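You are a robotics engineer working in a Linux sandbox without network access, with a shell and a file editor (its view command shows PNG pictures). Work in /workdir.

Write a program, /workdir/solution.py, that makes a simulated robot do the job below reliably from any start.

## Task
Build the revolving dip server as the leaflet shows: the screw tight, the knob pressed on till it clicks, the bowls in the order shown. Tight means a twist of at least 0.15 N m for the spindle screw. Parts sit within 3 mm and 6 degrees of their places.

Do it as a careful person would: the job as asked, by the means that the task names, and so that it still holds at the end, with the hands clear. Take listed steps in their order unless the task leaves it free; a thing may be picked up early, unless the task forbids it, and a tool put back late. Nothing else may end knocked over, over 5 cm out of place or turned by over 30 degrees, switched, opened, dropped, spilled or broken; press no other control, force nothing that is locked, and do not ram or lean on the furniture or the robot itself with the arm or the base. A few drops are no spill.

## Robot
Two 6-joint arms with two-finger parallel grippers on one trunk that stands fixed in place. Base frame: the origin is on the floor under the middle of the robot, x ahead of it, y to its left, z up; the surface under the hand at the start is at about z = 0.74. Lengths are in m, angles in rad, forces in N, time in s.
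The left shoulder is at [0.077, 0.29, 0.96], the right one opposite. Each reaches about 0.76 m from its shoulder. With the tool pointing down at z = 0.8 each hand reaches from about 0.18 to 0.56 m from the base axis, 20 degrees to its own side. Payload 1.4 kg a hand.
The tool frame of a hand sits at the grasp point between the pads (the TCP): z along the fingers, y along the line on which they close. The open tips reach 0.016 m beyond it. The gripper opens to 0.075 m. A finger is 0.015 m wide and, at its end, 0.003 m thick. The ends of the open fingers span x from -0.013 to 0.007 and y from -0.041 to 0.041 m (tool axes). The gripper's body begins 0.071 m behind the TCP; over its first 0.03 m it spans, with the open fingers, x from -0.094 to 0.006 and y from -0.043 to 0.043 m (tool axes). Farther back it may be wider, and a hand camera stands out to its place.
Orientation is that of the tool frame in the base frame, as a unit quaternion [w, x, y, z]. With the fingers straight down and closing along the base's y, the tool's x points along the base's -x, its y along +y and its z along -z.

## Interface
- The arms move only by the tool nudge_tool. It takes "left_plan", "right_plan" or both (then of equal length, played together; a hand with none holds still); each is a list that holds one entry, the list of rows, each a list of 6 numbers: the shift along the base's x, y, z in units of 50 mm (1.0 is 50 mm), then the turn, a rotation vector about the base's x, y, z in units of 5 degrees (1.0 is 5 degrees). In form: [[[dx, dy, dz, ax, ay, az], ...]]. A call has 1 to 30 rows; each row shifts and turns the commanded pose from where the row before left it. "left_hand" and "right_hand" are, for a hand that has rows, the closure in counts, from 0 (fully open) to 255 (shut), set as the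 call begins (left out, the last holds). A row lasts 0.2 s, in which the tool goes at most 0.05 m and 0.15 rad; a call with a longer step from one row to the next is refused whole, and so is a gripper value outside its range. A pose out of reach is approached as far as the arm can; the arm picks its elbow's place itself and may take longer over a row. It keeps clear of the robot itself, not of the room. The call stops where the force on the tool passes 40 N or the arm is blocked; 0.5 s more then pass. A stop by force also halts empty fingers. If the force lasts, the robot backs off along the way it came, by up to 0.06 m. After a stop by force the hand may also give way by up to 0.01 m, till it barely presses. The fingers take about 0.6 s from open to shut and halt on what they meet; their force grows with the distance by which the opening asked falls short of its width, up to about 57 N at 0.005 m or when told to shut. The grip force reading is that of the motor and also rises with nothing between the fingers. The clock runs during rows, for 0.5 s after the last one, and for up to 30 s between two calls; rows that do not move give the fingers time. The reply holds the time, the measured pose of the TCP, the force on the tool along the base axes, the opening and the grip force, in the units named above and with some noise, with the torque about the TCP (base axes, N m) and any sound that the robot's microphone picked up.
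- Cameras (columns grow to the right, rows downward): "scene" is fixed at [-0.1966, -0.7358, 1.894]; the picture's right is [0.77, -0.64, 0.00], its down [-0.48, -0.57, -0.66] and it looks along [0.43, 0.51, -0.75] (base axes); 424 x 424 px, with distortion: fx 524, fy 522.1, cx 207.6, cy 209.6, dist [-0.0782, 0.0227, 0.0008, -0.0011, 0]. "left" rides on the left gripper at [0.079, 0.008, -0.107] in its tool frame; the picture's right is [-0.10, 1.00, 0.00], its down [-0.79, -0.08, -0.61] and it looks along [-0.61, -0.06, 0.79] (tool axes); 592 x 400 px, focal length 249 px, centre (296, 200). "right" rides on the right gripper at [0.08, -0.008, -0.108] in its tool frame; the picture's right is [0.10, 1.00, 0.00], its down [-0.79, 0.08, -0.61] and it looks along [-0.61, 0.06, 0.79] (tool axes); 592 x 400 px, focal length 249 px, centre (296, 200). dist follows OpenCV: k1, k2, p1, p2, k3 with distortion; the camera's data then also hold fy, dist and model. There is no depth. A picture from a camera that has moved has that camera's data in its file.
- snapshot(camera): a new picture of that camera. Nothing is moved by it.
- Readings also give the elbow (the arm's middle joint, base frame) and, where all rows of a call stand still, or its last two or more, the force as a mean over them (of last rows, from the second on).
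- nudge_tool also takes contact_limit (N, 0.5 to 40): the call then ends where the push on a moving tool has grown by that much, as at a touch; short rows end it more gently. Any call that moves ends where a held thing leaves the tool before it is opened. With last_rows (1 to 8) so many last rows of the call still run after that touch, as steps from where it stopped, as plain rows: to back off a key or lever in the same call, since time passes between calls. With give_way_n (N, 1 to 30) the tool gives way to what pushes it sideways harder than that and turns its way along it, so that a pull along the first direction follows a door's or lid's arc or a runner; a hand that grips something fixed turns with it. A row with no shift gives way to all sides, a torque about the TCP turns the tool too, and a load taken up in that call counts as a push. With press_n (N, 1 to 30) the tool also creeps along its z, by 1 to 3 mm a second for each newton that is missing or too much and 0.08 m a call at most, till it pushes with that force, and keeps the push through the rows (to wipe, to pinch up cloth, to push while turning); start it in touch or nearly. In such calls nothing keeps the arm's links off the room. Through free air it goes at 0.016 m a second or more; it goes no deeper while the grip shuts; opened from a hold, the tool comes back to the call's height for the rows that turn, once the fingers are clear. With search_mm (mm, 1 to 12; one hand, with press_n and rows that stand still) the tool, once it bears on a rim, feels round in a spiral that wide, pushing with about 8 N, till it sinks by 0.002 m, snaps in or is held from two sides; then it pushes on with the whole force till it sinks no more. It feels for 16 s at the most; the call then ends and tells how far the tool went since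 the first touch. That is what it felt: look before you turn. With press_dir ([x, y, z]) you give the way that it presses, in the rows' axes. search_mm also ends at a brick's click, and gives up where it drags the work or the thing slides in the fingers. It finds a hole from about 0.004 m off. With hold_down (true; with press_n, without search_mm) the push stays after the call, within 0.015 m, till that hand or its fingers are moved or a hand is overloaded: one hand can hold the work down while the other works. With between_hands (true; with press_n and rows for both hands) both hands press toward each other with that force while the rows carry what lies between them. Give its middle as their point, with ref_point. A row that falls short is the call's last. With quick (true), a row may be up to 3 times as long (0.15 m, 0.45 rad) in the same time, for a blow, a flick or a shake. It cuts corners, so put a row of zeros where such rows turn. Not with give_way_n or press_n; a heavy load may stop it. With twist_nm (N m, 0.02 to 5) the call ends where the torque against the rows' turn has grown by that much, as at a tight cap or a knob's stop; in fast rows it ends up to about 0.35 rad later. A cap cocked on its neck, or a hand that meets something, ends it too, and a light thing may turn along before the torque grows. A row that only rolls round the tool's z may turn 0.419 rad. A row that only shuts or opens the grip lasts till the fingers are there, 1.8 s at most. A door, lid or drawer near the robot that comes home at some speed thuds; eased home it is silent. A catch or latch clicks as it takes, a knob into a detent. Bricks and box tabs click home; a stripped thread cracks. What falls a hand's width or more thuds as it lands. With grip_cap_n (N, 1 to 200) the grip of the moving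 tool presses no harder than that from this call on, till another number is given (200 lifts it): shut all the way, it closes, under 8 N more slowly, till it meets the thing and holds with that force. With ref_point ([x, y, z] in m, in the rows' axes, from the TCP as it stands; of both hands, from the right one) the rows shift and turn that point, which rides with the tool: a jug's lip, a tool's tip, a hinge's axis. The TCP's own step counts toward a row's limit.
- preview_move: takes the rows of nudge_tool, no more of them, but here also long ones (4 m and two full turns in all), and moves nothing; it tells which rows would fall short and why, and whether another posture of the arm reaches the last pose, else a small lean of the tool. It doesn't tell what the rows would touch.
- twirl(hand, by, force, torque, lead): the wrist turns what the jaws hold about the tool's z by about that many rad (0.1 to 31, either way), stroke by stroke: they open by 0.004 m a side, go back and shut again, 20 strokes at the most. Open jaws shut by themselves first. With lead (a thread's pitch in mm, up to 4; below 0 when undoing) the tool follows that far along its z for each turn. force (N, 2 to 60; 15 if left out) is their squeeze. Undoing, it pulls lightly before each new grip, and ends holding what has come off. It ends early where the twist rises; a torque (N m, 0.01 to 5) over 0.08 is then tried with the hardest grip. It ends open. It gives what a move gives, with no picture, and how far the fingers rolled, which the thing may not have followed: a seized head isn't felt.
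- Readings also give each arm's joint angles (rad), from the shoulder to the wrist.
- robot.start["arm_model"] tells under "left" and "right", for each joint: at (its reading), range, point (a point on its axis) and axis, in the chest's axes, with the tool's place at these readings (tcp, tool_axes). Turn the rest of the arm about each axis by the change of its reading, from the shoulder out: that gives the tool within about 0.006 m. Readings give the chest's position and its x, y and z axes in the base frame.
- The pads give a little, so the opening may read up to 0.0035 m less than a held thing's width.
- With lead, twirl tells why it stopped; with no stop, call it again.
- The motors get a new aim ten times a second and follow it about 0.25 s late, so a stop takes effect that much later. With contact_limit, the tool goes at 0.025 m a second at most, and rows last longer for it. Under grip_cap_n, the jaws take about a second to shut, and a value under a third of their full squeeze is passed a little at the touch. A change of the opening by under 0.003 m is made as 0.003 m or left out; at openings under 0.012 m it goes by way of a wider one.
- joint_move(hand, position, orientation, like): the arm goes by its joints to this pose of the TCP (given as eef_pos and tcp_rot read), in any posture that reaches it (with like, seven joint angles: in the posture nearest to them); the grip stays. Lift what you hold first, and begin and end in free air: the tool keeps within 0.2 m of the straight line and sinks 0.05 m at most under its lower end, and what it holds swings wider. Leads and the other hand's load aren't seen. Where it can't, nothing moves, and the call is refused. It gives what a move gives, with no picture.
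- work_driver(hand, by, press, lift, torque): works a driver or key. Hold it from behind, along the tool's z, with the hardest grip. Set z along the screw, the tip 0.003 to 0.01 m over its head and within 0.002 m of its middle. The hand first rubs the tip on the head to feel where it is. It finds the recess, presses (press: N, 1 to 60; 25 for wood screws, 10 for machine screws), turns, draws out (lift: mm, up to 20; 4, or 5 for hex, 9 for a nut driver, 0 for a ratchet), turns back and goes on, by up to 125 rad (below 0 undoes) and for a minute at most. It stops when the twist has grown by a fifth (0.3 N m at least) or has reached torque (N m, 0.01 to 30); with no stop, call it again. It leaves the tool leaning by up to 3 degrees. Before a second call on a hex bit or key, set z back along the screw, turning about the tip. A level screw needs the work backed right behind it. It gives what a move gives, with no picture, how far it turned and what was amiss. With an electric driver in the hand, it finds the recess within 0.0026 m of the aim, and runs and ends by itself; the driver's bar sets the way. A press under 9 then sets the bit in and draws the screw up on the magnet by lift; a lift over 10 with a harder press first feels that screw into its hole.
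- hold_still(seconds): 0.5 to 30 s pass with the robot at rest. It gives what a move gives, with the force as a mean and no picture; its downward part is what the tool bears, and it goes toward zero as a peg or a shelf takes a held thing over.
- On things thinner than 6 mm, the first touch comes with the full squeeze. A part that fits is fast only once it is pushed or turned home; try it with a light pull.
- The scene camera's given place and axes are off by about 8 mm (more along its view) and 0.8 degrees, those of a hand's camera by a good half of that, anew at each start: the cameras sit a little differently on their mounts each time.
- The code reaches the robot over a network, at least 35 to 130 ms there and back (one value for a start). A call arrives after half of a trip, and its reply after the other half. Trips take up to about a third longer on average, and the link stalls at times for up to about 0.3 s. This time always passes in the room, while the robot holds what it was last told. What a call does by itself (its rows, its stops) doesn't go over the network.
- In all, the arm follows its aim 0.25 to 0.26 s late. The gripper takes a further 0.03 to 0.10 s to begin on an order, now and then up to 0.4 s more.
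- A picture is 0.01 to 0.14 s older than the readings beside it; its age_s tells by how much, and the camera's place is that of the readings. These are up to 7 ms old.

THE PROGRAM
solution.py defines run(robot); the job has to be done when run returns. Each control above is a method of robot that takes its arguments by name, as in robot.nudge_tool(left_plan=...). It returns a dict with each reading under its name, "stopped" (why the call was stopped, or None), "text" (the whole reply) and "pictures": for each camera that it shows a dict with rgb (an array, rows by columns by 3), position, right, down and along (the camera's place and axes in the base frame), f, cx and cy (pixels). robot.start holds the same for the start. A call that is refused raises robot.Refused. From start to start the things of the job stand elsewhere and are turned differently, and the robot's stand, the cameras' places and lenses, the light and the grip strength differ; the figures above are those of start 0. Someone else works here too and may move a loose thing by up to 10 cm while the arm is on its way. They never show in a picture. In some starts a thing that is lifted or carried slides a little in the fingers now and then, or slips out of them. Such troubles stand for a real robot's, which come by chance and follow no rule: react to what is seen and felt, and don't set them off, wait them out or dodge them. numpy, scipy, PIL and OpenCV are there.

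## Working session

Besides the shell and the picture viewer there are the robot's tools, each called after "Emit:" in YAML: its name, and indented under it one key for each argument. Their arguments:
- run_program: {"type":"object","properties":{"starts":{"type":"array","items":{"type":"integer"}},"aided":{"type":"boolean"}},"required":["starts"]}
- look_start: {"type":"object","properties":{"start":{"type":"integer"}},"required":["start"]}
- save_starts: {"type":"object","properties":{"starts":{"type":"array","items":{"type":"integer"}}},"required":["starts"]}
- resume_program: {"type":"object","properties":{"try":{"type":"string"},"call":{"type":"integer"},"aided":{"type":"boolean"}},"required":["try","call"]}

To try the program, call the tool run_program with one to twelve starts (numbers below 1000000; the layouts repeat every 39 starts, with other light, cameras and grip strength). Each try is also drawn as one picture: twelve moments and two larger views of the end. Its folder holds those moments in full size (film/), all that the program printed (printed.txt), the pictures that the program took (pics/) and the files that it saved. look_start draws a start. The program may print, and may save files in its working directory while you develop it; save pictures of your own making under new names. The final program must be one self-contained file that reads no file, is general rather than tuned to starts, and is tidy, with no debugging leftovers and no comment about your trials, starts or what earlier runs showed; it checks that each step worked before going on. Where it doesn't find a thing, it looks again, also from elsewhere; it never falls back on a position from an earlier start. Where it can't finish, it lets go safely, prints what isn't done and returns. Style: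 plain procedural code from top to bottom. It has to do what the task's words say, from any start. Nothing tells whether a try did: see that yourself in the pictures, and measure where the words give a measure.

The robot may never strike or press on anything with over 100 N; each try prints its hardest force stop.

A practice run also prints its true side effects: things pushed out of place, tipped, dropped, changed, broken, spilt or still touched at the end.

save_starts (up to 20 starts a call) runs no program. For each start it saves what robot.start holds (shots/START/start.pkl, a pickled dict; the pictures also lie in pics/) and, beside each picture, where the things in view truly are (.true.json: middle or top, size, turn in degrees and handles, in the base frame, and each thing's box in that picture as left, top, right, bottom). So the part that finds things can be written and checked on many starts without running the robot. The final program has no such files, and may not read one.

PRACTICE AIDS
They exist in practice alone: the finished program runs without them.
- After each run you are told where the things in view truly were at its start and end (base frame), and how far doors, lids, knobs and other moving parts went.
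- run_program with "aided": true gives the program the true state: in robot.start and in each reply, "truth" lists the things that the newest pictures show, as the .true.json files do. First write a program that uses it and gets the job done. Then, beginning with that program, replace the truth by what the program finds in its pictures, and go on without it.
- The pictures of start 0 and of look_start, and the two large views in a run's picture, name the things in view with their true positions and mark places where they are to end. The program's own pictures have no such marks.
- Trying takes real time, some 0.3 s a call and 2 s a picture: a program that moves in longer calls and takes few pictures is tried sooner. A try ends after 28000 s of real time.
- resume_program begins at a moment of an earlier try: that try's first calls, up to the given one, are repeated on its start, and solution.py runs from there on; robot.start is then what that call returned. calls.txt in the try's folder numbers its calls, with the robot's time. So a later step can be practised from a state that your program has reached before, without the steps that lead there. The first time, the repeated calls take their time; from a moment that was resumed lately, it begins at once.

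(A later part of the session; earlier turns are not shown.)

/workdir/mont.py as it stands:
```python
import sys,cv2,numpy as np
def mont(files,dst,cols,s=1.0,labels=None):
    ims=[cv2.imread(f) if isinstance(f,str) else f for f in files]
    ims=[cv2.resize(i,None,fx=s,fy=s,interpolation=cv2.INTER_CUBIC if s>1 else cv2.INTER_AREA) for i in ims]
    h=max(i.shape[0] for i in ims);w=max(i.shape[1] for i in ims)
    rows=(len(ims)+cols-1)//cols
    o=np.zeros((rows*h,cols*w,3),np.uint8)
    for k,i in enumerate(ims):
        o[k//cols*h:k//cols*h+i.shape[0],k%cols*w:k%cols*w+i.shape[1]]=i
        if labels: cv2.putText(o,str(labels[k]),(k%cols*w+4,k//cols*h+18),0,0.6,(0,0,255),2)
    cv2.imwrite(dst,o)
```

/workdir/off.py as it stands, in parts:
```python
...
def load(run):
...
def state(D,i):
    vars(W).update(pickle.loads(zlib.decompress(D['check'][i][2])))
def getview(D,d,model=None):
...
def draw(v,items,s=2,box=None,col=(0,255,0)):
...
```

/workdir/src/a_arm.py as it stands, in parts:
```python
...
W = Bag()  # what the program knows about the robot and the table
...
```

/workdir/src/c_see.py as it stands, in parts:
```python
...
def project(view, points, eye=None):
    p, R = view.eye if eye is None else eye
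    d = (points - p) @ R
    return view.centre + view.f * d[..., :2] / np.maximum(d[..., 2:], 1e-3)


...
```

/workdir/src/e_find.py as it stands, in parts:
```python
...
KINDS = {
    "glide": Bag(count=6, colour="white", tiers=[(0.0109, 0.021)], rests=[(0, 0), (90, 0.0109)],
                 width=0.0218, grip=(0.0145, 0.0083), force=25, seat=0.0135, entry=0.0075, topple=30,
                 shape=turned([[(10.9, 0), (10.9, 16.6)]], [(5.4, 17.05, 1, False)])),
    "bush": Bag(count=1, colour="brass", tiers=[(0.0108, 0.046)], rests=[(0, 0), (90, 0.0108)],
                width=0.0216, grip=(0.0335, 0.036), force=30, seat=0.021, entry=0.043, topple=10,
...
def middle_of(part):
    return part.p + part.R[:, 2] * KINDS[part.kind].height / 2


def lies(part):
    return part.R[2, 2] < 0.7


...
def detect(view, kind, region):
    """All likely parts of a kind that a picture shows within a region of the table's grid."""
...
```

```bash
cd /workdir && cat src/h_job.py src/dev.py src/xf.py; cat off.py vw.py pl.py ed.py
```

```text
# ---------------------------------------------------------------- the job

def look_about(hand):
    """Six pictures of the hand's half of the table."""
    targets = [W.middle + [x, y * SIDE[hand], 0] for x, y in
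               ((0.2, 0.15), (0.05, 0.15), (-0.11, 0.15), (-0.11, 0.38), (0.05, 0.38), (0.2, 0.38))]
    views = [overlook(hand, target, 0.36, -bearing(hand, target)) for target in targets]
    return [view for view in views if view]


def list_parts(views, sought=None):
    """Renews the maps and the list of loose parts."""
    map_table(views)
    W.loose = take_stock(views, 0.012, sought)
    name_woods([part for part in W.loose if part.kind == "bowl"])
    known = sum(relief_of(part) for part in W.loose if part.kind != "washer") + near(W.base, 0.115)
    W.clutter = grown(grown(~W.bare & ~grown(known > 0, 0.008), -0.004), 0.004)
    note('stock', [(p.kind, p.p.round(3), 'lies' * int(lies(p))) for p in W.loose])  #D


def get_to_know(robot):
    """Calibrates both arms on the base, and finds all parts."""
    begin(robot)
    first, views = find_base(), []
    W.middle = W.base
    for hand in sorted(SIDE, key=lambda hand: hand != first):
        calibrate_arm(hand, [(0.25, 0, 0), (0.22, 60, 0), (0.22, -60, 0), (0.24, 0, 30), (0.2, -30, 10)])
        own = look_about(hand)
        learn_tint(hand, own)
        views += own
    for landmarks in (True, False):
        for view in views:
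            develop(view)
        if landmarks:
            map_table(views)
            note_landmarks(take_stock(views, 0.016))
            update_models()
    list_parts(views)


def search(kind):
    """Looks over the whole table anew."""
    hands = sorted(SIDE, key=lambda hand: W.arm[hand].parked)
    find_server(hands[0])
    list_parts([view for hand in hands for view in look_about(hand)], kind)


def out_of_reach(p):
    return np.hypot(max(0, apart(p, shoulder("left")) - 0.44), max(0, apart(p, shoulder("right")) - 0.5))


def draw_base_near():
    """Slides the base by its spindle over bare table to where both arms reach it better, if there is such a place."""
    room = elbow_room((W.bare & (W.ground < TABLE + 0.001)) | near(W.base, 0.112))
    apart_from_tall = elbow_room((relief() < 0.772) | near(W.base, 0.105))
    goals = [W.base + shift for shift in lattice(0.18, 0.005) if cell(apart_from_tall, W.base + shift) > 0.125
             and cell(room, np.linspace(W.base, W.base + shift, 20)).min() > 0.105]
    goal = min(goals + [W.base], key=lambda p: out_of_reach(p) + 0.1 * apart(p, W.base))
    note('drag', W.base, goal, out_of_reach(W.base), out_of_reach(goal))  #D
    if out_of_reach(W.base) - out_of_reach(goal) < 0.02:
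        return
    weigh_obstacles()
    point = 0.05 * UP
    cost, hand, yaw, tilt = min((sum(stance_cost(hand, p + point, 0.022, yaw, tilt) for p in (W.base, goal)), hand, yaw, tilt)
                                for hand in SIDE for yaw in YAWS for tilt in TILTS[7:])
    R = attitude(yaw, tilt)
    point -= R @ pad(R)
    if cost == np.inf:
        return
    open_jaws(hand, 0.022)
    travel(hand, W.base + point + 0.05 * UP, R)
    approach(hand, W.base + point + 0.035 * UP, R, 0.01)
    if fit_server(look(hand), 0.02):
        descend(hand, W.base + point, R, 0.025)
        if shut_jaws(hand, 0.0136, 40):
            follow(hand, [(p + point, R) for p in np.linspace(W.base, goal, 8)[1:]], 0.01)
            W.bare |= near(W.base, 0.112)
            W.base = at_height(tool_pose(hand)[0] - point, TABLE)
        open_jaws(hand, 0.022)
        rise(hand, 0.04)
    find_server(hand)


def bring(seat):
    """One move of a part toward its seat; True if it is then home."""
    parts = [part for part in W.loose if part.kind == seat.kind and part.wood == seat.wood]
    if not parts:
        search(seat.kind)
        return False
    for part in parts:
        if part.kind == "glide" and lies(part) and not hasattr(part, "ball_seen") and not find_ball(part):
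            forget(part)
            return False
    move = best_move(parts, seat)
    if move is None:
        raise Unfinished(f"no way was found to move the {seat.kind}")
    note('move', seat.kind, move.hand, '%.1f' % move.cost, move.loose.p.round(3), np.degrees([*angles_of(move.take), *angles_of(move.put)]).round(), move.goal and move.goal.p.round(3))  #D
    hand, lag = move.hand, W.arm[move.hand].lag
    if not pick(move):
        return False
    if move.goal:
        put_down(hand, move.goal, move.put)
        return False
    if not insert(hand, seat, angles_of(move.put)[0]):
        raise Unfinished(f"the {seat.kind} did not go in")
    if seat.kind == "knob" and not press(hand, range(8, 37, 4)):
        raise Unfinished("the knob did not click")
    part = in_hand(hand, tool_pose(hand))
    let_go(hand)
    W.fitted.append(seat)
    if seat.kind == "top":
        W.arm[hand].lag, W.base_yaw = lag, np.arctan2(part.R[1, 0], part.R[0, 0])
    home = sits(look(hand), seat)
    truth('released', seat.kind, part)  #D
    if not home:
        W.fitted.pop()
    return home


def install(seat):
    """Fits a part in a seat, and starts over where it slips or doesn't sit."""
    if is_fitted(seat.kind, seat.offset): return  #D
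    checkpoint(seat.kind)  #D
    for _ in range(10):
        try:
            if bring(seat):
                return
        except Slipped as slip:
            note('SLIPPED', seat.kind)  #D
            open_jaws(slip.args[0], 0.06)
            rise(slip.args[0], 0.03)
            search(seat.kind)
    raise Unfinished(f"the {seat.wood or ''} {seat.kind} could not be fitted")


def screw_pose(hand, height, veer, tilt):
    R = attitude(bearing(hand, W.base) + veer, tilt)
    return at_height(W.base, height) - R @ pad(R), R


def tighten():
    """Turns the screw down with the fingers, stroke by stroke, till it holds against their twist twice running."""
    if getattr(W, 'tight', False): return  #D
    checkpoint('tighten')  #D
    hand, spec = min(SIDE, key=lambda hand: apart(shoulder(hand), W.base)), KINDS["screw"]
    for sweep, tilt in ((s * DEG, t * DEG) for s in (90, 75, 60, 45, 30) for t in (14, 20, 26, 32)):
        if min(slack(hand, *screw_pose(hand, 0.84, veer, tilt)) for veer in np.linspace(-sweep, sweep, 7)) > 0.04:
            break
    turned_by, stops = 0.0, 0
    open_jaws(hand, spec.width)
    while turned_by < 9 * 2 * np.pi:
        firm, height = turned_by > 4.2 * 2 * np.pi, max(0.8285 - 0.0002 * turned_by, 0.8218)
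        travel(hand, *screw_pose(hand, height + 0.03, sweep, tilt))
        approach(hand, *screw_pose(hand, height + 0.016, sweep, tilt), 0.01)
        view = look(hand)
        server = fit_server(view) or fit_server(view, 0.02, 36)
        if server is None:
            find_server(hand)
            continue
        height += server.p[2] - TABLE
        descend(hand, *screw_pose(hand, height, sweep, tilt), 0.0105)
        if not shut_jaws(hand, spec.width, 200 if firm else 28):
            raise Unfinished("the screw's head was not found between the fingers")
        start = angles_of(tool_pose(hand)[1])[0] - bearing(hand, W.base)
        follow(hand, [screw_pose(hand, height, veer, tilt) for veer in np.arange(sweep, -sweep - 0.01, -7 * DEG)[1:]],
               **({"twist_nm": 0.27} if firm else {}))
        stroke = wrap(start) - wrap(angles_of(tool_pose(hand)[1])[0] - bearing(hand, W.base))
        stops = stops + 1 if "torque" in (W.reply["stopped"] or "") else 0
        turned_by += max(stroke, 0.3)
        note('stroke', '%.0f %.2f' % (stroke / DEG, turned_by / 2 / np.pi), W.reply[hand + '_wrist_torque'], opening(hand), [(t['yaw'], t['foot_top_z']) for t in true('screw') + true('base')])  #D
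        open_jaws(hand, spec.width)
        rise(hand, 0.025)
        if stops > 1 and stroke < 30 * DEG:
            W.tight = True  #D
            return
    raise Unfinished("the screw did not come tight")


def build():
    for pocket in POCKETS:
        install(seat_for("glide", pocket))
    for kind in ("bush", "top", "washer", "screw"):
        install(seat_for(kind))
    tighten()
    install(seat_for("knob"))
    for recess, wood in zip(RECESSES, WOODS):
        install(seat_for("bowl", recess, wood))


def run(robot):
    try:
        get_to_know(robot)
        draw_base_near()
        build()
        print("The dip server is built.")
    except Unfinished as trouble:
        print("Not done:", trouble)
    for hand in SIDE:
        if not W.arm[hand].parked:
            park(hand)


# ---- development logging
import pickle, time, traceback, zlib, base64
LOG, NOTES, VIEWS, CHECK = [], [], [], []
def note(*a):
    with np.printoptions(precision=4, suppress=True, linewidth=200):
        NOTES.append('[%d] ' % getattr(getattr(W, 'robot', 0), 'n', 0) + ' '.join(('%.4f' % x) if isinstance(x, float) else str(x) for x in a).replace('array', ''))
def extra(r): return [x for x in r['text'].split('\n') if not x.startswith(('left_','right_','t:','chest','right joints','left joints','stops so far','stopped in row'))]
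class Spy:
    def __init__(s, robot): s.r = robot; s.start = robot.start; s.Refused = robot.Refused; s.n = 0; s.truth = robot.start.get('truth')
    def __getattr__(s, name):
        def call(**k):
            r = getattr(s.r, name)(**k); s.n += 1
            if r.get('truth'): s.truth = r['truth']
            LOG.append(dict(n=s.n, call=name, args=k, r={a: b for a, b in r.items() if a not in ('pictures', 'text', 'truth')}, extra=extra(r)))
            if name != 'snapshot' and (extra(r) or r['stopped']): note('!', str(r['stopped']).replace('; the commanded pose is now the measured one', ''), extra(r))
            return r
        return call
_look = look
def look(hand):
    v = _look(hand)
    d = {k: getattr(v, k) for k in ('hand', 'q', 'tool', 'width', 'f', 'mount', 'centre')}
    held = W.arm[hand].held
    d.update(n=W.robot.n, model=W.arm[hand].model.copy(), truth=W.robot.truth, tag=traceback.extract_stack()[-2].name + '/' + traceback.extract_stack()[-3].name,
             held=held and Bag(**vars(held)), base=getattr(W, 'base', None), yaw=getattr(W, 'base_yaw', None), fitted=list(W.fitted))
    VIEWS.append(d); v.n = W.robot.n
    return v
def true(name): return [t for t in W.robot.truth or [] if name in t['name'].split()[-1]]
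def truth(label, kind, part, goal=None):
    """believed against true place of a part, relative to the server if a goal is given"""
    if part is None or not true(kind): return note('  ', label, kind, 'unseen' if part else 'NONE', *([] if goal is None else ['believed', ((part.p - goal) * 1e3).round(1)]))
    c = part.p + part.R[:, 2] * KINDS[kind].height / 2
    t = min(true(kind), key=lambda t: norm(c - t['centre']))
    out = ['err', ((c - t['centre']) * 1e3).round(1), 'tilt', t['tilt'], round(lean_of(part.R)[0] / DEG), 'z', t['foot_top_z']]
    b = true('base') or true('top')
    if goal is not None and b:
        seat = at_height(np.array(b[0]['centre']) + goal - W.base, goal[2])
        out += ['believed', ((part.p - goal) * 1e3).round(1), 'true', ((t['centre'] - part.R[:, 2] * KINDS[kind].height / 2 - seat) * 1e3).round(1)]
    note('  ', label, kind, *out)
def st(hand, label):
    note('  ', label, hand, (tool_pose(hand)[0] * 1e3).round(1), 'F', W.reply[hand + '_force'], 'w', opening(hand), 'gf', W.reply[hand + '_finger_force'])
def checkpoint(label):
    S = {k: v for k, v in vars(W).items() if k not in ('robot', 'reply', 'sightings', 'landmarks', 'costs', 'obstacles')}
    S['loose'] = [Bag(**{k: v for k, v in vars(p).items() if k not in ('seen', 'view')}) for p in W.loose]
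    CHECK.append((W.robot.n, label, zlib.compress(pickle.dumps(S), 9))); note('=====', len(CHECK) - 1, label, 't=%.0f' % W.reply['t'])
def restore(robot, n, blob):
    vars(W).update(pickle.loads(zlib.decompress(base64.b64decode(blob)))); W.robot, W.reply = robot, robot.start; robot.n = n
    if 'left_eef_pos' not in W.reply: W.reply = robot.hold_still(seconds=.5)
def dev_run(robot, job):
    t0 = time.time()
    try:
        job(Spy(robot))
    except Exception:
        note(traceback.format_exc()); print(traceback.format_exc()[-500:])
    finally:
        note('real time', time.time() - t0)
        open('notes.txt', 'w').write('\n'.join(NOTES) + '\n')
        pickle.dump(dict(log=LOG, views=VIEWS, truth0=robot.start.get('truth'), models={h: W.arm[h].model for h in SIDE}, check=CHECK,
                         tints={h: getattr(W.arm[h], 'tint', None) for h in SIDE},
                         sightings=[(v.n, p, R) for v, p, R in getattr(W, 'sightings', [])],
                         mounts={h: (W.arm[h].mount, W.arm[h].mount_weight) for h in SIDE}), open('log.pkl', 'wb'))
_run = run
def run(robot): dev_run(robot, _run)
import glob,pickle,os,sys,zlib
for _f in sorted(glob.glob('/workdir/src/[a-h]_*.py'))+['/workdir/src/dev.py']: exec(compile(open(_f).read(),_f,'exec'))
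from mont import mont
np.set_printoptions(precision=4,suppress=True,linewidth=190)
def load(run):
    run=glob.glob(f'/workdir/runs/{run}')[0]
    D=pickle.load(open(run+'/log.pkl','rb')); D['run']=run
    files=[f for f in sorted(glob.glob(run+'/pics/*.png'),key=lambda f:int(os.path.basename(f).split('_')[0])) if not os.path.basename(f).startswith('000')]
    files=files[len(files)-len(D['views']):]
    for d,f in zip(D['views'],files): d['file']=f
    D['by']={d['n']:d for d in D['views']}; D['models']={h:np.r_[m,np.zeros(21-len(m))] for h,m in D['models'].items()}
    W.arm={h:Bag(model=D['models'][h],mount=D['mounts'][h][0],mount_weight=D['mounts'][h][1],held=None,tint=D.get('tints',{}).get(h)) for h in SIDE}
    W.robot=Bag(n=0,truth=D['truth0']); W.fitted=[]; W.loose=[]
    return D
def state(D,i):
    vars(W).update(pickle.loads(zlib.decompress(D['check'][i][2])))
def getview(D,d,model=None):
    if isinstance(d,int):
        d=D['by'][max(n for n in D['by'] if n<=d)]
        c=[i for i,c in enumerate(D['check']) if c[0]<=d['n']]
        if c: state(D,c[-1])
        W.base,W.base_yaw,W.fitted=d['base'],d['yaw'],d['fitted']; W.arm[d['hand']].held=d['held'] and Bag(**vars(d['held'])); W.robot.truth=d['truth']
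    v=Bag(**d); v.rgb=cv2.imread(d['file'])[...,::-1].copy()
    W.arm[v.hand].model=D['models'][v.hand] if model is None else model
    develop(v); return v
def draw(v,items,s=2,box=None,col=(0,255,0)):
    im=np.ascontiguousarray(v.rgb[...,::-1]); x0=y0=0
    if box is not None:
        x0,y0=max(0,int(box[0])),max(0,int(box[1])); im=im[y0:int(box[3]),x0:int(box[2])]
    im=cv2.resize(im,None,fx=s,fy=s,interpolation=cv2.INTER_CUBIC)
    for shape,pose in items:
        P=outline(v,shape,pose)[0]
        for u in project(v,P): cv2.circle(im,tuple(np.round((u-[x0,y0]+.5)*s-.5).astype(int).tolist()),0 if s<3 else 1,col,-1)
    return im
def world(D):
    th={}
    for d in [dict(truth=D['truth0'])]+D['views']:
        for t in d['truth'] or []: th[(t['name'],tuple(np.round(t['centre'],2)))]=t
    return list(th.values())
def flush():
    print('\n'.join(NOTES)); NOTES.clear()
from off import *
D=load(sys.argv[1]); ims=[]; s=float(os.environ.get('S',3)); B=[int(x) for x in os.environ.get('B','216,70,376,220').split(',')]
for n in sys.argv[2:]:
    v=getview(D,int(n),D['by'][max(k for k in D['by'] if k<=int(n))]['model']); items=[]
    if W.arm[v.hand].held: fit_held(v); p=in_hand(v.hand,v.grip); items.append((KINDS[p.kind].shape,(p.p,p.R)))
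    if not os.environ.get('NOS'):
        f=fit_server(v)
        if f: items.append((server_shape(),(f.p,f.R)))
    ims.append(draw(v,[] if os.environ.get('RAW') else items,s,B))
mont(ims,'v/a.png',int(os.environ.get('C',4)),1.0,sys.argv[2:]); flush()
from off import *
import time
S=pickle.load(open('v/stock_017.pkl','rb'))
for r,blob in S.items():
    if sys.argv[1:] and r.split('start')[1] not in sys.argv[1:]: continue
    vars(W).update(pickle.loads(zlib.decompress(blob))); W.robot=Bag(n=0); t0=time.time()
    room = elbow_room((W.bare & (W.ground < TABLE + 0.001)) | near(W.base, 0.112))
    apart_from_tall = elbow_room((relief() < 0.772) | near(W.base, 0.105))
    goals = [W.base + shift for shift in lattice(0.18, 0.005) if cell(apart_from_tall, W.base + shift) > 0.125 and cell(room, np.linspace(W.base, W.base + shift, 20)).min() > 0.105]
    goal = min(goals + [W.base], key=lambda p: out_of_reach(p) + 0.1 * apart(p, W.base))
    print(r,W.base.round(3),goal.round(3),len(goals),'%.3f %.3f'%(out_of_reach(W.base),out_of_reach(goal)))
    if out_of_reach(W.base)-out_of_reach(goal)>.02: W.bare|=near(W.base,.112); W.base=goal
    out=[]
    for seat in [seat_for('glide',p) for p in POCKETS]+[seat_for(k) for k in ('bush','top','washer','screw','knob')]+[seat_for('bowl',p,w) for p,w in zip(RECESSES,WOODS)]:
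        for k in range(4):
            m=best_move([p for p in W.loose if p.kind==seat.kind and p.wood==seat.wood],seat)
            if m is None: out.append(seat.kind+' NONE'); break
            if m.cost>9 or m.goal: out.append('%s %s %.0f %s%s'%(seat.kind,m.hand[0],m.cost,np.degrees([wrap(angles_of(m.take)[0]-bearing(m.hand,m.loose.p)),angles_of(m.take)[1],angles_of(m.put)[1]]).round().astype(int),'>%s%s'%(m.goal.p[:2].round(2),'L'*int(lies(m.goal))) if m.goal else ''))
            W.loose=[p for p in W.loose if p is not m.loose]
            if not m.goal: break
            W.loose.append(Bag(wood=seat.wood,**vars(m.goal)))
        W.fitted.append(seat)
    print('  ','; '.join(out),'%.0fs'%(time.time()-t0))
def sub(f,a,b):
    s=open(f'/workdir/src/{f}.py').read(); assert a in s,(f,a); open(f'/workdir/src/{f}.py','w').write(s.replace(a,b))
def between(f,a,b,new):
    s=open(f'/workdir/src/{f}.py').read(); i=s.index(a); j=s.index(b,i+1) if b else len(s); open(f'/workdir/src/{f}.py','w').write(s[:i]+new+s[j:])
```

```bash
cd /workdir; ls runs | tail -30; df -h . | tail -1
```

```text
008_start13
008_start15
008_start17
008_start22
008_start24
008_start30
008_start34
008_start36
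008_start5
009_start22
009_start36
010_start22
011_start22
012_start22
013_start22
014_start22
015_start22
016_start22
017_start13
017_start17
017_start21
017_start27
017_start3
017_start30
017_start31
017_start32
018_start0
018_start22
019_start0
019_start22
/dev/vda        252G  2.2G   79G   3% /
```

```bash
cd /workdir && grep -v "approach\|  held\|  server\|hover\|stock\|grasp\|lifted\|shut\|lowered left\|lowered right\|refind 0\|wood" runs/019*22*/notes.txt | cut -c1-190 | head -150
```

```text
[82] drag [0.4446 0.0428 0.74  ] [0.4196 0.0478 0.74  ] 0.0272 0.0002
[99] ===== 0 glide t=160
[99] move glide left 0.8 [0.381 0.387 0.749] [ 15.  10. -30.  10.] None
[104]    refind glide err [8.4 0.1 1.9] tilt 0 0 z [0.749, 0.77]
[122]    lowered glide err [ 9.  -1.5  0.1] tilt 1 0 z [0.754, 0.775] believed [0.4 0.2 1.3] true [-0.5  0.5  1.2]
[126]    sits 0.63 26 [0.5 0.6 1.4] [-0.009  0.003 -0.   ]
[126]    released glide err [ 9.  -1.5  1.1] tilt 0 0 z [0.754, 0.775]
[126] ===== 1 glide t=193
[126] move glide left 0.0 [0.403 0.21  0.749] [-15.   0. -30.   0.] None
[131]    refind glide err [ 8.8 -0.9  0.4] tilt 0 0 z [0.749, 0.77]
[149]    lowered glide err [ 8.1 -1.7 -0.6] tilt 1 0 z [0.756, 0.777] believed [-0.9  0.4  1.7] true [-0.4  0.4  2.2]
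[153]    sits 0.80 32 [ 0.3  0.2 -0.4] [-0.001 -0.003  0.001]
[153]    released glide err [ 8.1 -0.7  2.4] tilt 0 0 z [0.754, 0.775]
[153] ===== 2 glide t=224
[153] move glide left 0.0 [0.345 0.386 0.749] [ 15.   0. -30.   0.] None
[158]    refind glide err [ 7.9 -0.4  2. ] tilt 0 0 z [0.749, 0.77]
[176]    lowered glide err [ 8.5 -0.8  0.1] tilt 1 1 z [0.754, 0.775] believed [-0.9  0.3 -0.2] true [-0.8 -0.7 -0.3]
[180]    sits 0.88 36 [-0.4  0.2  0.6] [ 0.013 -0.013 -0.001]
[180]    released glide err [ 8.5 -0.8  1.1] tilt 0 1 z [0.754, 0.775]
[180] ===== 3 glide t=257
[180] move glide left 0.2 [0.346 0.328 0.749] [ -0.   5. -45.   5.] None
[185]    refind glide err [9.  0.3 1.8] tilt 0 0 z [0.749, 0.77]
[208]    lowered glide err [ 7.5 -1.5  1.1] tilt 0 0 z [0.754, 0.775] believed [0.  0.5 1.8] true [0.5 0.5 0.6]
[212]    sits 0.78 32 [0.2 0.3 0.9] [-0.01  -0.007  0.001]
[212]    released glide err [ 7.5 -1.5  2.1] tilt 0 0 z [0.754, 0.775]
[212] ===== 4 glide t=297
[212] move glide left 2.5 [0.356 0.279 0.749] [ 45.  20. -45.  20.] None
[217]    refind glide err [9.6 1.  1.5] tilt 0 0 z [0.749, 0.77]
[226] ! stopped in row 4 (left hand): the held thing left the tool []
[226] SLIPPED glide
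[268] move glide left 2.0 [0.345 0.242 0.749] [-15.  20. -45.  20.] None
[274]    refind glide err [10.  -0.9  1.3] tilt 0 0 z [0.749, 0.77]
[293]    lowered glide err [ 8.3 -2.6  0.8] tilt 1 1 z [0.755, 0.776] believed [ 0.3 -0.8  2.2] true [0.2 0.8 1.5]
[297]    sits 0.85 35 [-0.2 -0.3  1.6] [ 0.006 -0.005 -0.001]
[297]    released glide err [ 8.3 -1.6  2.8] tilt 0 1 z [0.754, 0.775]
[297] ===== 5 glide t=421
[297] move glide left 8.9 [0.372 0.064 0.761] [-30.  20. -30.  20.] None
[302]    refind glide err [6.  1.  5.9] tilt 0 0 z [0.754, 0.775]
[323]    lowered glide err [ 8.6 -1.1 -0.3] tilt 0 1 z [0.754, 0.775] believed [0.3 0.1 1. ] true [0.4 0.2 1.4]
[327]    sits 0.66 27 [0.2 0.5 0.4] [ 0.002 -0.015 -0.   ]
[327]    released glide err [ 8.6 -1.1  0.7] tilt 0 1 z [0.754, 0.775]
[327] ===== 6 bush t=456
[327] move bush right 4.0 [ 0.337 -0.191  0.749] [15. 20. 45. 20.] None
[333]    refind bush err [ 9.2 -2.  -2.6] tilt 0 0 z [0.749, 0.795]
[351]    lowered bush err [ 9.5  1.9 -3.2] tilt 2 0 z [0.803, 0.851] believed [-0.6  0.7 39.7] true [-3.2 -2.2 42.9]
[362]    lowered bush err [ 8.7  1.5 -3.5] tilt 2 1 z [0.77, 0.817] believed [1.7 2.1 5.8] true [-0.2 -0.3  9.3]
[366]    released bush err [8.7 0.5 6.5] tilt 0 1 z [0.761, 0.807]
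[406] move bush left 3.5 [0.444 0.046 0.761] [-30.  10. -30.  10.] None
[411]    refind bush err [ 9.7 -2.6 -1.3] tilt 0 1 z [0.761, 0.807]
[433]    lowered bush err [ 9.6 -2.2 -0.9] tilt 0 1 z [0.761, 0.808] believed [ 0.8 -0.5 -1.4] true [ 0.  -0.1 -0.5]
[437]    sits 0.83 71 [ 1.3 -0.7 -1.9] [-0.01  -0.012  0.   ]
[437]    released bush err [ 9.6 -2.2 -0.9] tilt 0 1 z [0.761, 0.807]
[437] ===== 7 top t=594
[437] move top left 1.9 [0.563 0.381 0.749] [ 15.  15. -30.  15.] None
[442]    refind top err [ 8.4  0.3 -1.3] tilt 0 0 z [0.749, 0.78]
[464]    lowered top err [ 8.6 -1.6 -0.6] tilt 0 0 z [0.774, 0.808] believed [ 0.3 -0.2 -2.1] true [ 0.7 -0.5 -1.5]
[468]    released top err [ 8.6 -1.6 -0.6] tilt 0 0 z [0.775, 0.806]
[468] ===== 8 washer t=632
[468] move washer right 2.8 [ 0.314 -0.274  0.755] [-0. 20. 45. 20.] None
[474]    refind washer err [ 7.2 -3.1  0.8] tilt 0 0 z [0.755, 0.764]
[492]    lowered washer err [ 7.3 -0.5 -1.2] tilt 2 3 z [0.806, 0.816] believed [0.8 0.1 2.2] true [ 0.9 -1.2  3.5]
[496]    sits 0.83 55 [-0.1  0.4  1.5] [ 0.032 -0.009 -0.002]
[496]    released washer err [ 8.3 -0.5 -0.2] tilt 0 3 z [0.805, 0.814]
[496] ===== 9 screw t=671
[496] move screw right 3.1 [ 0.323 -0.343  0.749] [-15.  20.  45.  20.] None
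[501]    refind screw err [ 7.2 -3.8 -0.6] tilt 0 0 z [0.749, 0.775]
[521]    lowered screw err [ 6.6 -2.6  0.6] tilt 0 1 z [0.803, 0.829] believed [-0.7 -0.7  2.3] true [ 0.2 -0.1  1.7]
[525]    sits 0.96 23 [-0.   0.5  0.9] [-0.01  -0.001  0.001]
[525]    released screw err [ 6.6 -2.6  0.6] tilt 0 1 z [0.803, 0.829]
[525] ===== 10 tighten t=711
[535] stroke 175 0.49 [-0.06, -0.12, 0.01] 0.0121 [(112.0, [0.803, 0.829]), (-75.0, [0.74, 0.804])]
[545] stroke 175 0.97 [0.01, -0.06, 0.05] 0.0122 [(-63.0, [0.802, 0.828]), (-75.0, [0.74, 0.804])]
[556] stroke 175 1.46 [-0.03, 0.0, 0.02] 0.0124 [(122.0, [0.801, 0.827]), (-75.0, [0.74, 0.804])]
[566] stroke 174 1.94 [0.07, 0.04, 0.04] 0.0121 [(-49.0, [0.801, 0.827]), (-75.0, [0.74, 0.804])]
[576] stroke 174 2.42 [0.08, -0.02, 0.04] 0.0119 [(139.0, [0.8, 0.826]), (-75.0, [0.74, 0.804])]
[586] stroke 175 2.91 [0.06, 0.01, 0.04] 0.0119 [(-35.0, [0.8, 0.826]), (-75.0, [0.74, 0.804])]
[596] stroke 175 3.40 [-0.03, -0.11, 0.01] 0.0119 [(150.0, [0.799, 0.825]), (-75.0, [0.74, 0.804])]
[606] stroke 175 3.88 [0.05, 0.03, 0.05] 0.0118 [(-22.0, [0.798, 0.824]), (-75.0, [0.74, 0.804])]
[617] stroke 175 4.37 [0.01, -0.04, 0.02] 0.0119 [(163.0, [0.798, 0.824]), (-75.0, [0.74, 0.804])]
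[628] stroke 174 4.85 [0.09, 0.08, 0.06] 0.0116 [(-13.0, [0.797, 0.823]), (-75.0, [0.74, 0.804])]
[639] stroke 174 5.33 [0.12, 0.06, 0.09] 0.0118 [(169.0, [0.797, 0.823]), (-75.0, [0.74, 0.804])]
[649] ! stopped in row 10 (left hand): the torque grew by the amount asked []
[649] stroke 61 5.50 [-0.01, 0.04, 0.0] 0.0119 [(109.0, [0.796, 0.822]), (-75.0, [0.74, 0.804])]
[659] ! stopped in row 13 (left hand): the torque grew by the amount asked []
[659] stroke 77 5.72 [0.0, 0.0, -0.04] 0.0116 [(82.0, [0.796, 0.822]), (-75.0, [0.74, 0.804])]
[671] ! stopped in row 5 (left hand): the torque grew by the amount asked []
[671] stroke 21 5.77 [0.03, 0.02, 0.03] 0.0116 [(80.0, [0.796, 0.822]), (-75.0, [0.74, 0.804])]
[673] ===== 11 knob t=1028
[673] move knob right 2.9 [ 0.44  -0.185  0.747] [15. 20. 45. 20.] None
[679]    refind knob unseen
[699]    lowered knob unseen believed [0.1 0.7 2.9]
[700]    press 8 right [441.5  43.8 826.4] F [0.9, -0.8, 10.9] w 0.0467 gf 57.0000
[701]    press 12 right [441.2  43.  825.6] F [0.9, -0.3, 15.6] w 0.0467 gf 57.0000
[702] ! None ['heard: snap']
[702]    press 16 right [440.6  42.6 824. ] F [0.3, -0.3, 18.9] w 0.0467 gf 56.8000
[707]    sits 0.88 98 [0.5 0.8 0.7] [-0.011  0.012  0.009]
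[707]    released knob unseen
[707] ===== 12 bowl t=1075
[707] move bowl right 7.6 [ 0.568 -0.274  0.748] [-15.  35.  45.  35.] None
[712]    refind bowl err [ 7.  -3.2 -0.5] tilt 0 1 z [0.749, 0.779]
[730]    lowered bowl err [ 7.2 -0.9  0.4] tilt 2 1 z [0.78, 0.812] believed [-0.1  0.8 -1.6] true [-1.   0.3 -2. ]
[734]    released bowl err [ 8.2 -3.9  0.4] tilt 0 1 z [0.781, 0.811]
[774] move bowl left 2.0 [0.514 0.083 0.784] [-30.  20. -30.  20.] None
[779]    refind bowl err [3.5 4.3 6.4] tilt 0 1 z [0.781, 0.811]
[801]    lowered bowl err [ 7.7 -1.4  0.8] tilt 1 0 z [0.781, 0.812] believed [ 0.5  0.5 -1.7] true [ 0.7  0.9 -2.5]
[805]    sits 0.90 123 [ 0.4 -0.4 -1.6] [0.001 0.001 0.004]
[805]    released bowl err [ 7.7 -0.4  0.8] tilt 0 0 z [0.781, 0.811]
[805] ===== 13 bowl t=1191
[805] move bowl right 3.5 [ 0.359 -0.424  0.748] [-30.  25.  45.  25.] None
[811]    refind bowl err [ 7.2 -3.8 -0.4] tilt 0 1 z [0.749, 0.779]
[831]    lowered bowl err [ 6.1 -2.9  0.3] tilt 0 2 z [0.781, 0.811] believed [-0.7 -1.1 -0.9] true [ 0.7  0.4 -1.2]
[835]    sits 0.78 109 [-0.1 -0.3 -1.3] [-0.017  0.014 -0.009]
[835]    released bowl err [ 6.1 -2.9  0.3] tilt 0 2 z [0.781, 0.811]
[835] ===== 14 bowl t=1232
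[835] move bowl right 1.1 [ 0.521 -0.156  0.748] [15. 15. 30. 15.] None
[840]    refind bowl err [ 6.2 -2.8  0.2] tilt 0 0 z [0.749, 0.779]
[857]    lowered bowl err [ 6.8 -1.7  0.3] tilt 0 1 z [0.781, 0.811] believed [-0.3  0.1 -0.9] true [ 0.7  0.4 -1.3]
[861]    sits 0.90 135 [-0.   0.2 -1.1] [0.001 0.004 0.007]
[861]    released bowl err [ 6.8 -1.7  0.3] tilt 0 1 z [0.781, 0.811]
[861] ===== 15 bowl t=1262
[861] move bowl right 0.8 [ 0.489 -0.39   0.748] [-15.  10.  30.  10.] None
[866]    refind bowl err [ 6.4 -3.1 -0. ] tilt 0 0 z [0.749, 0.779]
[885]    lowered bowl err [ 5.2 -1.9  0.7] tilt 0 0 z [0.781, 0.811] believed [-0.2 -0.4 -0.9] true [ 2.   0.  -1.6]
[889]    sits 0.86 133 [ 0.5 -0.2 -1.6] [-0.    -0.002  0.001]
[889]    released bowl err [6.2 3.1 0.7] tilt 0 0 z [0.781, 0.811]
[889] ===== 16 bowl t=1298
[889] move bowl right 6.0 [ 0.483 -0.286  0.748] [-60.  30.  75.  30.] None
[894]    refind bowl err [ 6.6 -2.8  0.1] tilt 0 0 z [0.749, 0.779]
[911]    lowered bowl err [ 5.9 -1.9  0. ] tilt 3 1 z [0.783, 0.816] believed [1.3 1.  1.7] true [1.2 2.3 1.7]
[915]    released bowl err [ 4.9 -0.9  4. ] tilt 0 1 z [0.781, 0.811]
[955] move bowl left 0.2 [0.419 0.122 0.785] [-30.   5. -45.   5.] None
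[960]    refind bowl err [ 7.5 -0.3  1.4] tilt 0 1 z [0.781, 0.811]
[979]    lowered bowl err [ 7.7 -1.   0.3] tilt 0 0 z [0.781, 0.811] believed [ 1.  -0.6 -1. ] true [ 1.7  0.1 -1.3]
[983]    released bowl err [ 8.7 -1.   0.3] tilt 0 0 z [0.781, 0.811]
[1023] move bowl left 0.3 [0.418 0.12  0.785] [-45.   5. -45.   5.] None
[1029]    refind bowl err [ 7.9 -0.9  1.4] tilt 0 0 z [0.781, 0.811]
[1051]    lowered bowl err [ 8.  -1.1 -0. ] tilt 0 0 z [0.781, 0.811] believed [ 0.8 -0.3 -1.3] true [ 1.1  0.2 -1.3]
[1055]    released bowl err [ 9.  -1.1 -0. ] tilt 0 0 z [0.781, 0.811]
[1095] move bowl left 0.1 [0.418 0.121 0.785] [-45.   0. -45.   0.] None
[1101]    refind bowl err [8.  0.4 1.9] tilt 0 1 z [0.781, 0.811]
[1125]    lowered bowl err [ 7.5 -0.3  1. ] tilt 1 0 z [0.781, 0.811] believed [ 0.5  0.1 -0.6] true [ 1.3  0.3 -1.6]
[1129]    released bowl err [ 7.5 -0.3  1. ] tilt 0 0 z [0.781, 0.811]
[1169] move bowl left 0.3 [0.419 0.121 0.785] [-45.   5. -45.   5.] None
[1175]    refind bowl err [ 7.8 -0.3  1.7] tilt 0 0 z [0.781, 0.811]
[1201]    lowered bowl err [ 8.4 -0.7  0.7] tilt 1 1 z [0.781, 0.812] believed [ 0.  -0.3 -1. ] true [-0.2  0.3 -1.7]
[1205]    released bowl err [ 8.4 -0.7  0.7] tilt 0 1 z [0.781, 0.811]
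[1246] real time 1875.9164
```

```bash
cd /workdir && cut -c1-260 runs/019_start0/notes.txt | grep -v "approach\|  held\|  server\|hover\|grasp\|lifted\|shut\|lowered left\|lowered right" | head -70; cat det.py; cat mp.py
```

```text
[82] wood padauk [0.2326 0.2898] [ 0.5033 -0.2516  0.7494]
[82] wood purpleheart [0.2377 0.0919] [ 0.5041 -0.1614  0.7494]
[82] wood cherry [0.0958 0.2929] [ 0.5335 -0.3666  0.7491]
[82] wood walnut [0.1021 0.1711] [ 0.4111 -0.3021  0.7482]
[82] wood oak [-0.0162  0.3313] [ 0.4199 -0.1193  0.7487]
[82] stock [('bowl', ([ 0.503, -0.252,  0.749]), ''), ('screw', ([ 0.316, -0.22 ,  0.752]), 'lies'), ('bowl', ([ 0.504, -0.161,  0.749]), ''), ('knob', ([ 0.322, -0.15 ,  0.747]), ''), ('bowl', ([ 0.534, -0.367,  0.749]), ''), ('glide', ([0.272, 0.423, 0.749])
[82] drag [0.3632 0.0518 0.74  ] [0.3632 0.0518 0.74  ] 0.0000 0.0000
[82] ===== 0 glide t=107
[82] move glide left 0.5 [0.272 0.423 0.749] [ 30.   5. -30.   5.] None
[88]    refind 0.81 49 [0.4 2.2 0.1] [ 0. 50.]
[88]    refind glide err [3.9 0.4 0.7] tilt 0 0 z [0.749, 0.77]
[106]    lowered glide err [ 0.6 -4.2 -0.1] tilt 0 0 z [0.754, 0.775] believed [0.4 0.3 1.3] true [0.1 0.6 1.4]
[110]    sits 0.79 30 [0.6 0.3 1.3] [-0.002  0.     0.   ]
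[110]    released glide err [ 0.6 -4.2  0.9] tilt 0 0 z [0.754, 0.775]
[110] ===== 1 glide t=167
[110] move glide left 0.0 [0.331 0.233 0.749] [-15.   0. -30.   0.] None
[115]    refind 0.81 54 [ 1.7  0.5 -0.2] [   0. -165.]
[115]    refind glide err [ 2.1 -2.3  0.3] tilt 0 0 z [0.749, 0.77]
[137]    lowered glide err [ 0.8 -2.6  0.4] tilt 0 0 z [0.754, 0.775] believed [-0.2  0.7  2.4] true [-0.2 -0.7  2. ]
[141]    sits 0.71 27 [0.5 0.3 1.2] [-0.003 -0.001 -0.001]
[141]    released glide err [ 0.8 -2.6  1.4] tilt 0 0 z [0.754, 0.775]
[141] ===== 2 glide t=201
[141] move glide left 0.0 [0.249 0.359 0.749] [ 15.   0. -30.   0.] None
[146]    refind 0.86 57 [1.1 0.8 0.3] [ 0. 47.]
[146]    refind glide err [ 3.6 -0.   0.7] tilt 0 0 z [0.749, 0.77]
[170]    lowered glide err [ 0.8 -3.1  2.3] tilt 0 0 z [0.754, 0.775] believed [-1.7  1.1  2.1] true [-1.1 -0.7 -0.2]
[174]    sits 0.82 32 [-0.1  0.2  0.1] [-0.004 -0.013 -0.002]
[174]    released glide err [ 0.8 -3.1  2.3] tilt 0 0 z [0.754, 0.775]
[174] ===== 3 glide t=241
[174] move glide left 0.0 [0.378 0.231 0.749] [-15.   0. -45.   0.] None
[179]    refind 0.73 46 [1.1 0.8 0.2] [ 0. 53.]
[179]    refind glide err [ 1.6 -2.7  0.8] tilt 0 0 z [0.749, 0.77]
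[199]    lowered glide err [ 0.1 -3.1  1.7] tilt 0 0 z [0.755, 0.776] believed [-1.   0.6  1.3] true [-0.3 -1.  -0.4]
[203]    sits 0.85 33 [-0.2 -0.1  1. ] [-0.001 -0.007 -0.   ]
[203]    released glide err [-0.9 -3.1  2.7] tilt 0 0 z [0.754, 0.775]
[203] ===== 4 glide t=274
[203] move glide left 0.0 [0.23  0.426 0.749] [ 30.   0. -45.   0.] None
[208]    refind 0.86 56 [2.1 1.1 0.4] [ 0. -1.]
[208]    refind glide err [3.7 0.6 0.9] tilt 0 0 z [0.749, 0.77]
[229]    lowered glide err [-1.7 -2.6  2.6] tilt 0 1 z [0.754, 0.775] believed [-0.2  1.1  3. ] true [ 1.3 -0.2  0.5]
[233]    sits 0.79 31 [0.1 0.1 1.1] [-0.011 -0.011 -0.   ]
[233]    released glide err [-1.7 -2.6  3.6] tilt 0 1 z [0.754, 0.775]
[233] ===== 5 glide t=313
[233] move glide left 0.8 [0.523 0.253 0.749] [ -0.  10. -45.  10.] None
[238]    refind 0.81 55 [ 0.1 -1.3  0.7] [ 0. 13.]
[238]    refind glide err [ 1.5 -3.1  1.3] tilt 0 0 z [0.749, 0.77]
[268]    lowered glide err [-0.5 -4.5  0.4] tilt 1 0 z [0.754, 0.775] believed [0.6 0.1 1.1] true [1.3 0.3 0.7]
[272]    sits 0.79 31 [0.1 0.2 0.6] [0.004 0.003 0.001]
[272]    released glide err [-0.5 -4.5  1.4] tilt 0 0 z [0.754, 0.775]
[272] ===== 6 bush t=360
[272] move bush right 13.0 [ 0.237 -0.189  0.76 ] [105. -35.  45.  55.] None
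[280]    refind 0.51 35 [-3.6 11.2 11.4] [  0. -30.]
[280]    refind bush NONE
[293] real time 386.8387
from off import *
def setup(r):
    D=load(r); D['T']=world(D); vs=D['by']
    W.sightings=[(Bag(**vs[s[0]]),s[1],s[2]) for s in D['sightings']]; W.landmarks=[]
    v,p,R=W.sightings[0]; e=place_camera(v,D['models'][v.hand]); W.base=e[0]+e[1]@p; W.base_yaw=np.arctan2(*(e[1]@R)[1::-1,0])
    update_models(); D['models']={h:W.arm[h].model for h in SIDE}; W.middle=W.base
    D['V']=V=[getview(D,d) for d in D['views'] if d['tag']=='survey']
    for h in SIDE: learn_tint(h,[v for v in D['V'] if v.hand==h])
    map_table(V); note_landmarks(take_stock(V,.016)); update_models()
    for v in V: develop(v)
    list_parts(V); return D
if __name__=='__main__':
  S={}
  for r in sorted(os.path.basename(r) for a in sys.argv[1:] for r in glob.glob('runs/'+a)):
    D=setup(r); W.reply={'t':0}; checkpoint('x'); S[r]=CHECK[-1][2]; NOTES.clear()
    print(r,len(W.loose),[(p.wood,min([t for t in D['T'] if 'bowl' in t['name']],key=lambda t:apart(t['centre'],p.p))['name'].split()[0]==p.wood) for p in W.loose if p.kind=='bowl'])
  pickle.dump(S,open('v/stock_%s.pkl'%sys.argv[1][:3],'wb'))
from off import *
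def picture(part=None):
    h=relief(part); im=cv2.applyColorMap(np.clip((h-.735)/.115*255,0,255).astype(np.uint8),cv2.COLORMAP_VIRIDIS)
    im[W.clutter&(h<.755)]=(90,90,200); 
    for p in W.loose:
        if lies(p):
            q=[(int((x[1]-GRID_Y[0])/CELL),int((x[0]-GRID_X[0])/CELL)) for x in (p.p,p.p+p.R[:,2]*.05)]; cv2.arrowedLine(im,*q,(255,255,255),1)
    return im[::-1,::-1].copy()
if __name__=='__main__':
    S=pickle.load(open('v/stock_017.pkl','rb')); ims=[]
    for r in sys.argv[1:]:
        vars(W).update(pickle.loads(zlib.decompress(S['017_start'+r]))); ims.append(picture())
        print([(p.kind,p.p.round(3),np.degrees(lean_of(p.R)).round()) for p in W.loose if lies(p)])
    mont(ims,'v/a.png',2,1.6,sys.argv[1:])
```

View /workdir/start0/pics/000_scene.png

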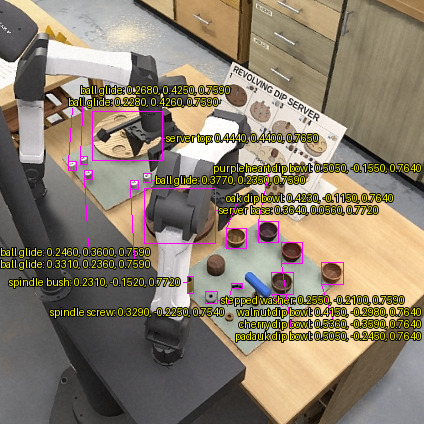

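```bash
cd /workdir && cat > t1.py <<'E'
from off import *
D=load('019_start0'); state(D,0)
V=[getview(D,d) for d in D['views'] if 'look_about' in d['tag'] or 'listcomp' in d['tag']]
print([ (d['n'],d['tag']) for d in D['views']][:30])
print([(p.kind,p.p.round(3),int(lies(p)),round(getattr(p,'merit',0),2)) for p in W.loose])
ims=[]
for v in V:
    if v.hand!='right': continue
    u=project(v,np.array([[.231,-.152,.772]]))[0]
    fs=detect(v,'bush',W.region)
    print(v.n,u.round(),[(middle_of(f).round(3),int(lies(f)),round(f.merit,2),f.count) for f in fs])
    if 0<u[0]<592 and 0<u[1]<400:
        b=(u[0]-50,u[1]-45,u[0]+50,u[1]+45)
        ims.append(draw(v,[(KINDS['bush'].shape,(f.p,f.R)) for f in fs],3,b))
v=getview(D,280); ims.append(draw(v,[],1,(146,30,446,300)))
mont(ims,'v/a.png',4,1.0)
E
python3 t1.py
```

```text
[(7, 'overlook/begin'), (11, 'overlook/begin'), (15, 'overlook/find_base'), (18, 'overlook/calibrate_arm'), (21, 'overlook/calibrate_arm'), (24, 'overlook/calibrate_arm'), (27, 'overlook/calibrate_arm'), (30, 'overlook/calibrate_arm'), (33, 'overlook/look_about'), (36, 'overlook/look_about'), (39, 'overlook/look_about'), (42, 'overlook/look_about'), (45, 'overlook/look_about'), (48, 'overlook/look_about'), (52, 'overlook/calibrate_arm'), (55, 'overlook/calibrate_arm'), (58, 'overlook/calibrate_arm'), (61, 'overlook/calibrate_arm'), (64, 'overlook/calibrate_arm'), (67, 'overlook/look_about'), (70, 'overlook/look_about'), (73, 'overlook/look_about'), (76, 'overlook/look_about'), (79, 'overlook/look_about'), (82, 'overlook/look_about'), (88, 'pick/bring'), (95, 'pick/bring'), (99, 'sight_seat/come_to_seat'), (102, 'sight_seat/insert'), (106, 'sight_seat/insert')]
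[('bowl', array([ 0.503, -0.252,  0.749]), 0, np.float32(0.97)), ('screw', array([ 0.316, -0.22 ,  0.752]), 1, np.float32(0.96)), ('bowl', array([ 0.504, -0.161,  0.749]), 0, np.float32(0.96)), ('knob', array([ 0.322, -0.15 ,  0.747]), 0, np.float32(0.94)), ('bowl', array([ 0.534, -0.367,  0.749]), 0, np.float32(0.93)), ('glide', array([0.272, 0.423, 0.749]), 0, np.float32(0.92)), ('bowl', array([ 0.411, -0.302,  0.748]), 0, np.float32(0.9)), ('glide', array([0.23 , 0.426, 0.749]), 0, np.float32(0.88)), ('washer', array([ 0.251, -0.211,  0.755]), 0, np.float32(0.87)), ('glide', array([0.331, 0.233, 0.749]), 0, np.float32(0.87)), ('bowl', array([ 0.42 , -0.119,  0.749]), 0, np.float32(0.86)), ('glide', array([0.249, 0.359, 0.749]), 0, np.float32(0.86)), ('glide', array([0.523, 0.253, 0.749]), 0, np.float32(0.86)), ('glide', array([0.378, 0.231, 0.749]), 0, np.float32(0.85)), ('bush', array([ 0.237, -0.189,  0.76 ]), 1, np.float32(0.78)), ('top', array([0.447, 0.436, 0.749]), 0, 0)]
67 [  163. -1343.] []
70 [ 259. -114.] []
73 [262. 105.] []
76 [447. 122.] [(array([ 0.228, -0.157,  0.772]), 0, np.float32(0.56), 30), (array([ 0.228, -0.157,  0.771]), 0, np.float32(0.55), 29)]
79 [538. -64.] []
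82 [ 979. -754.] []
```

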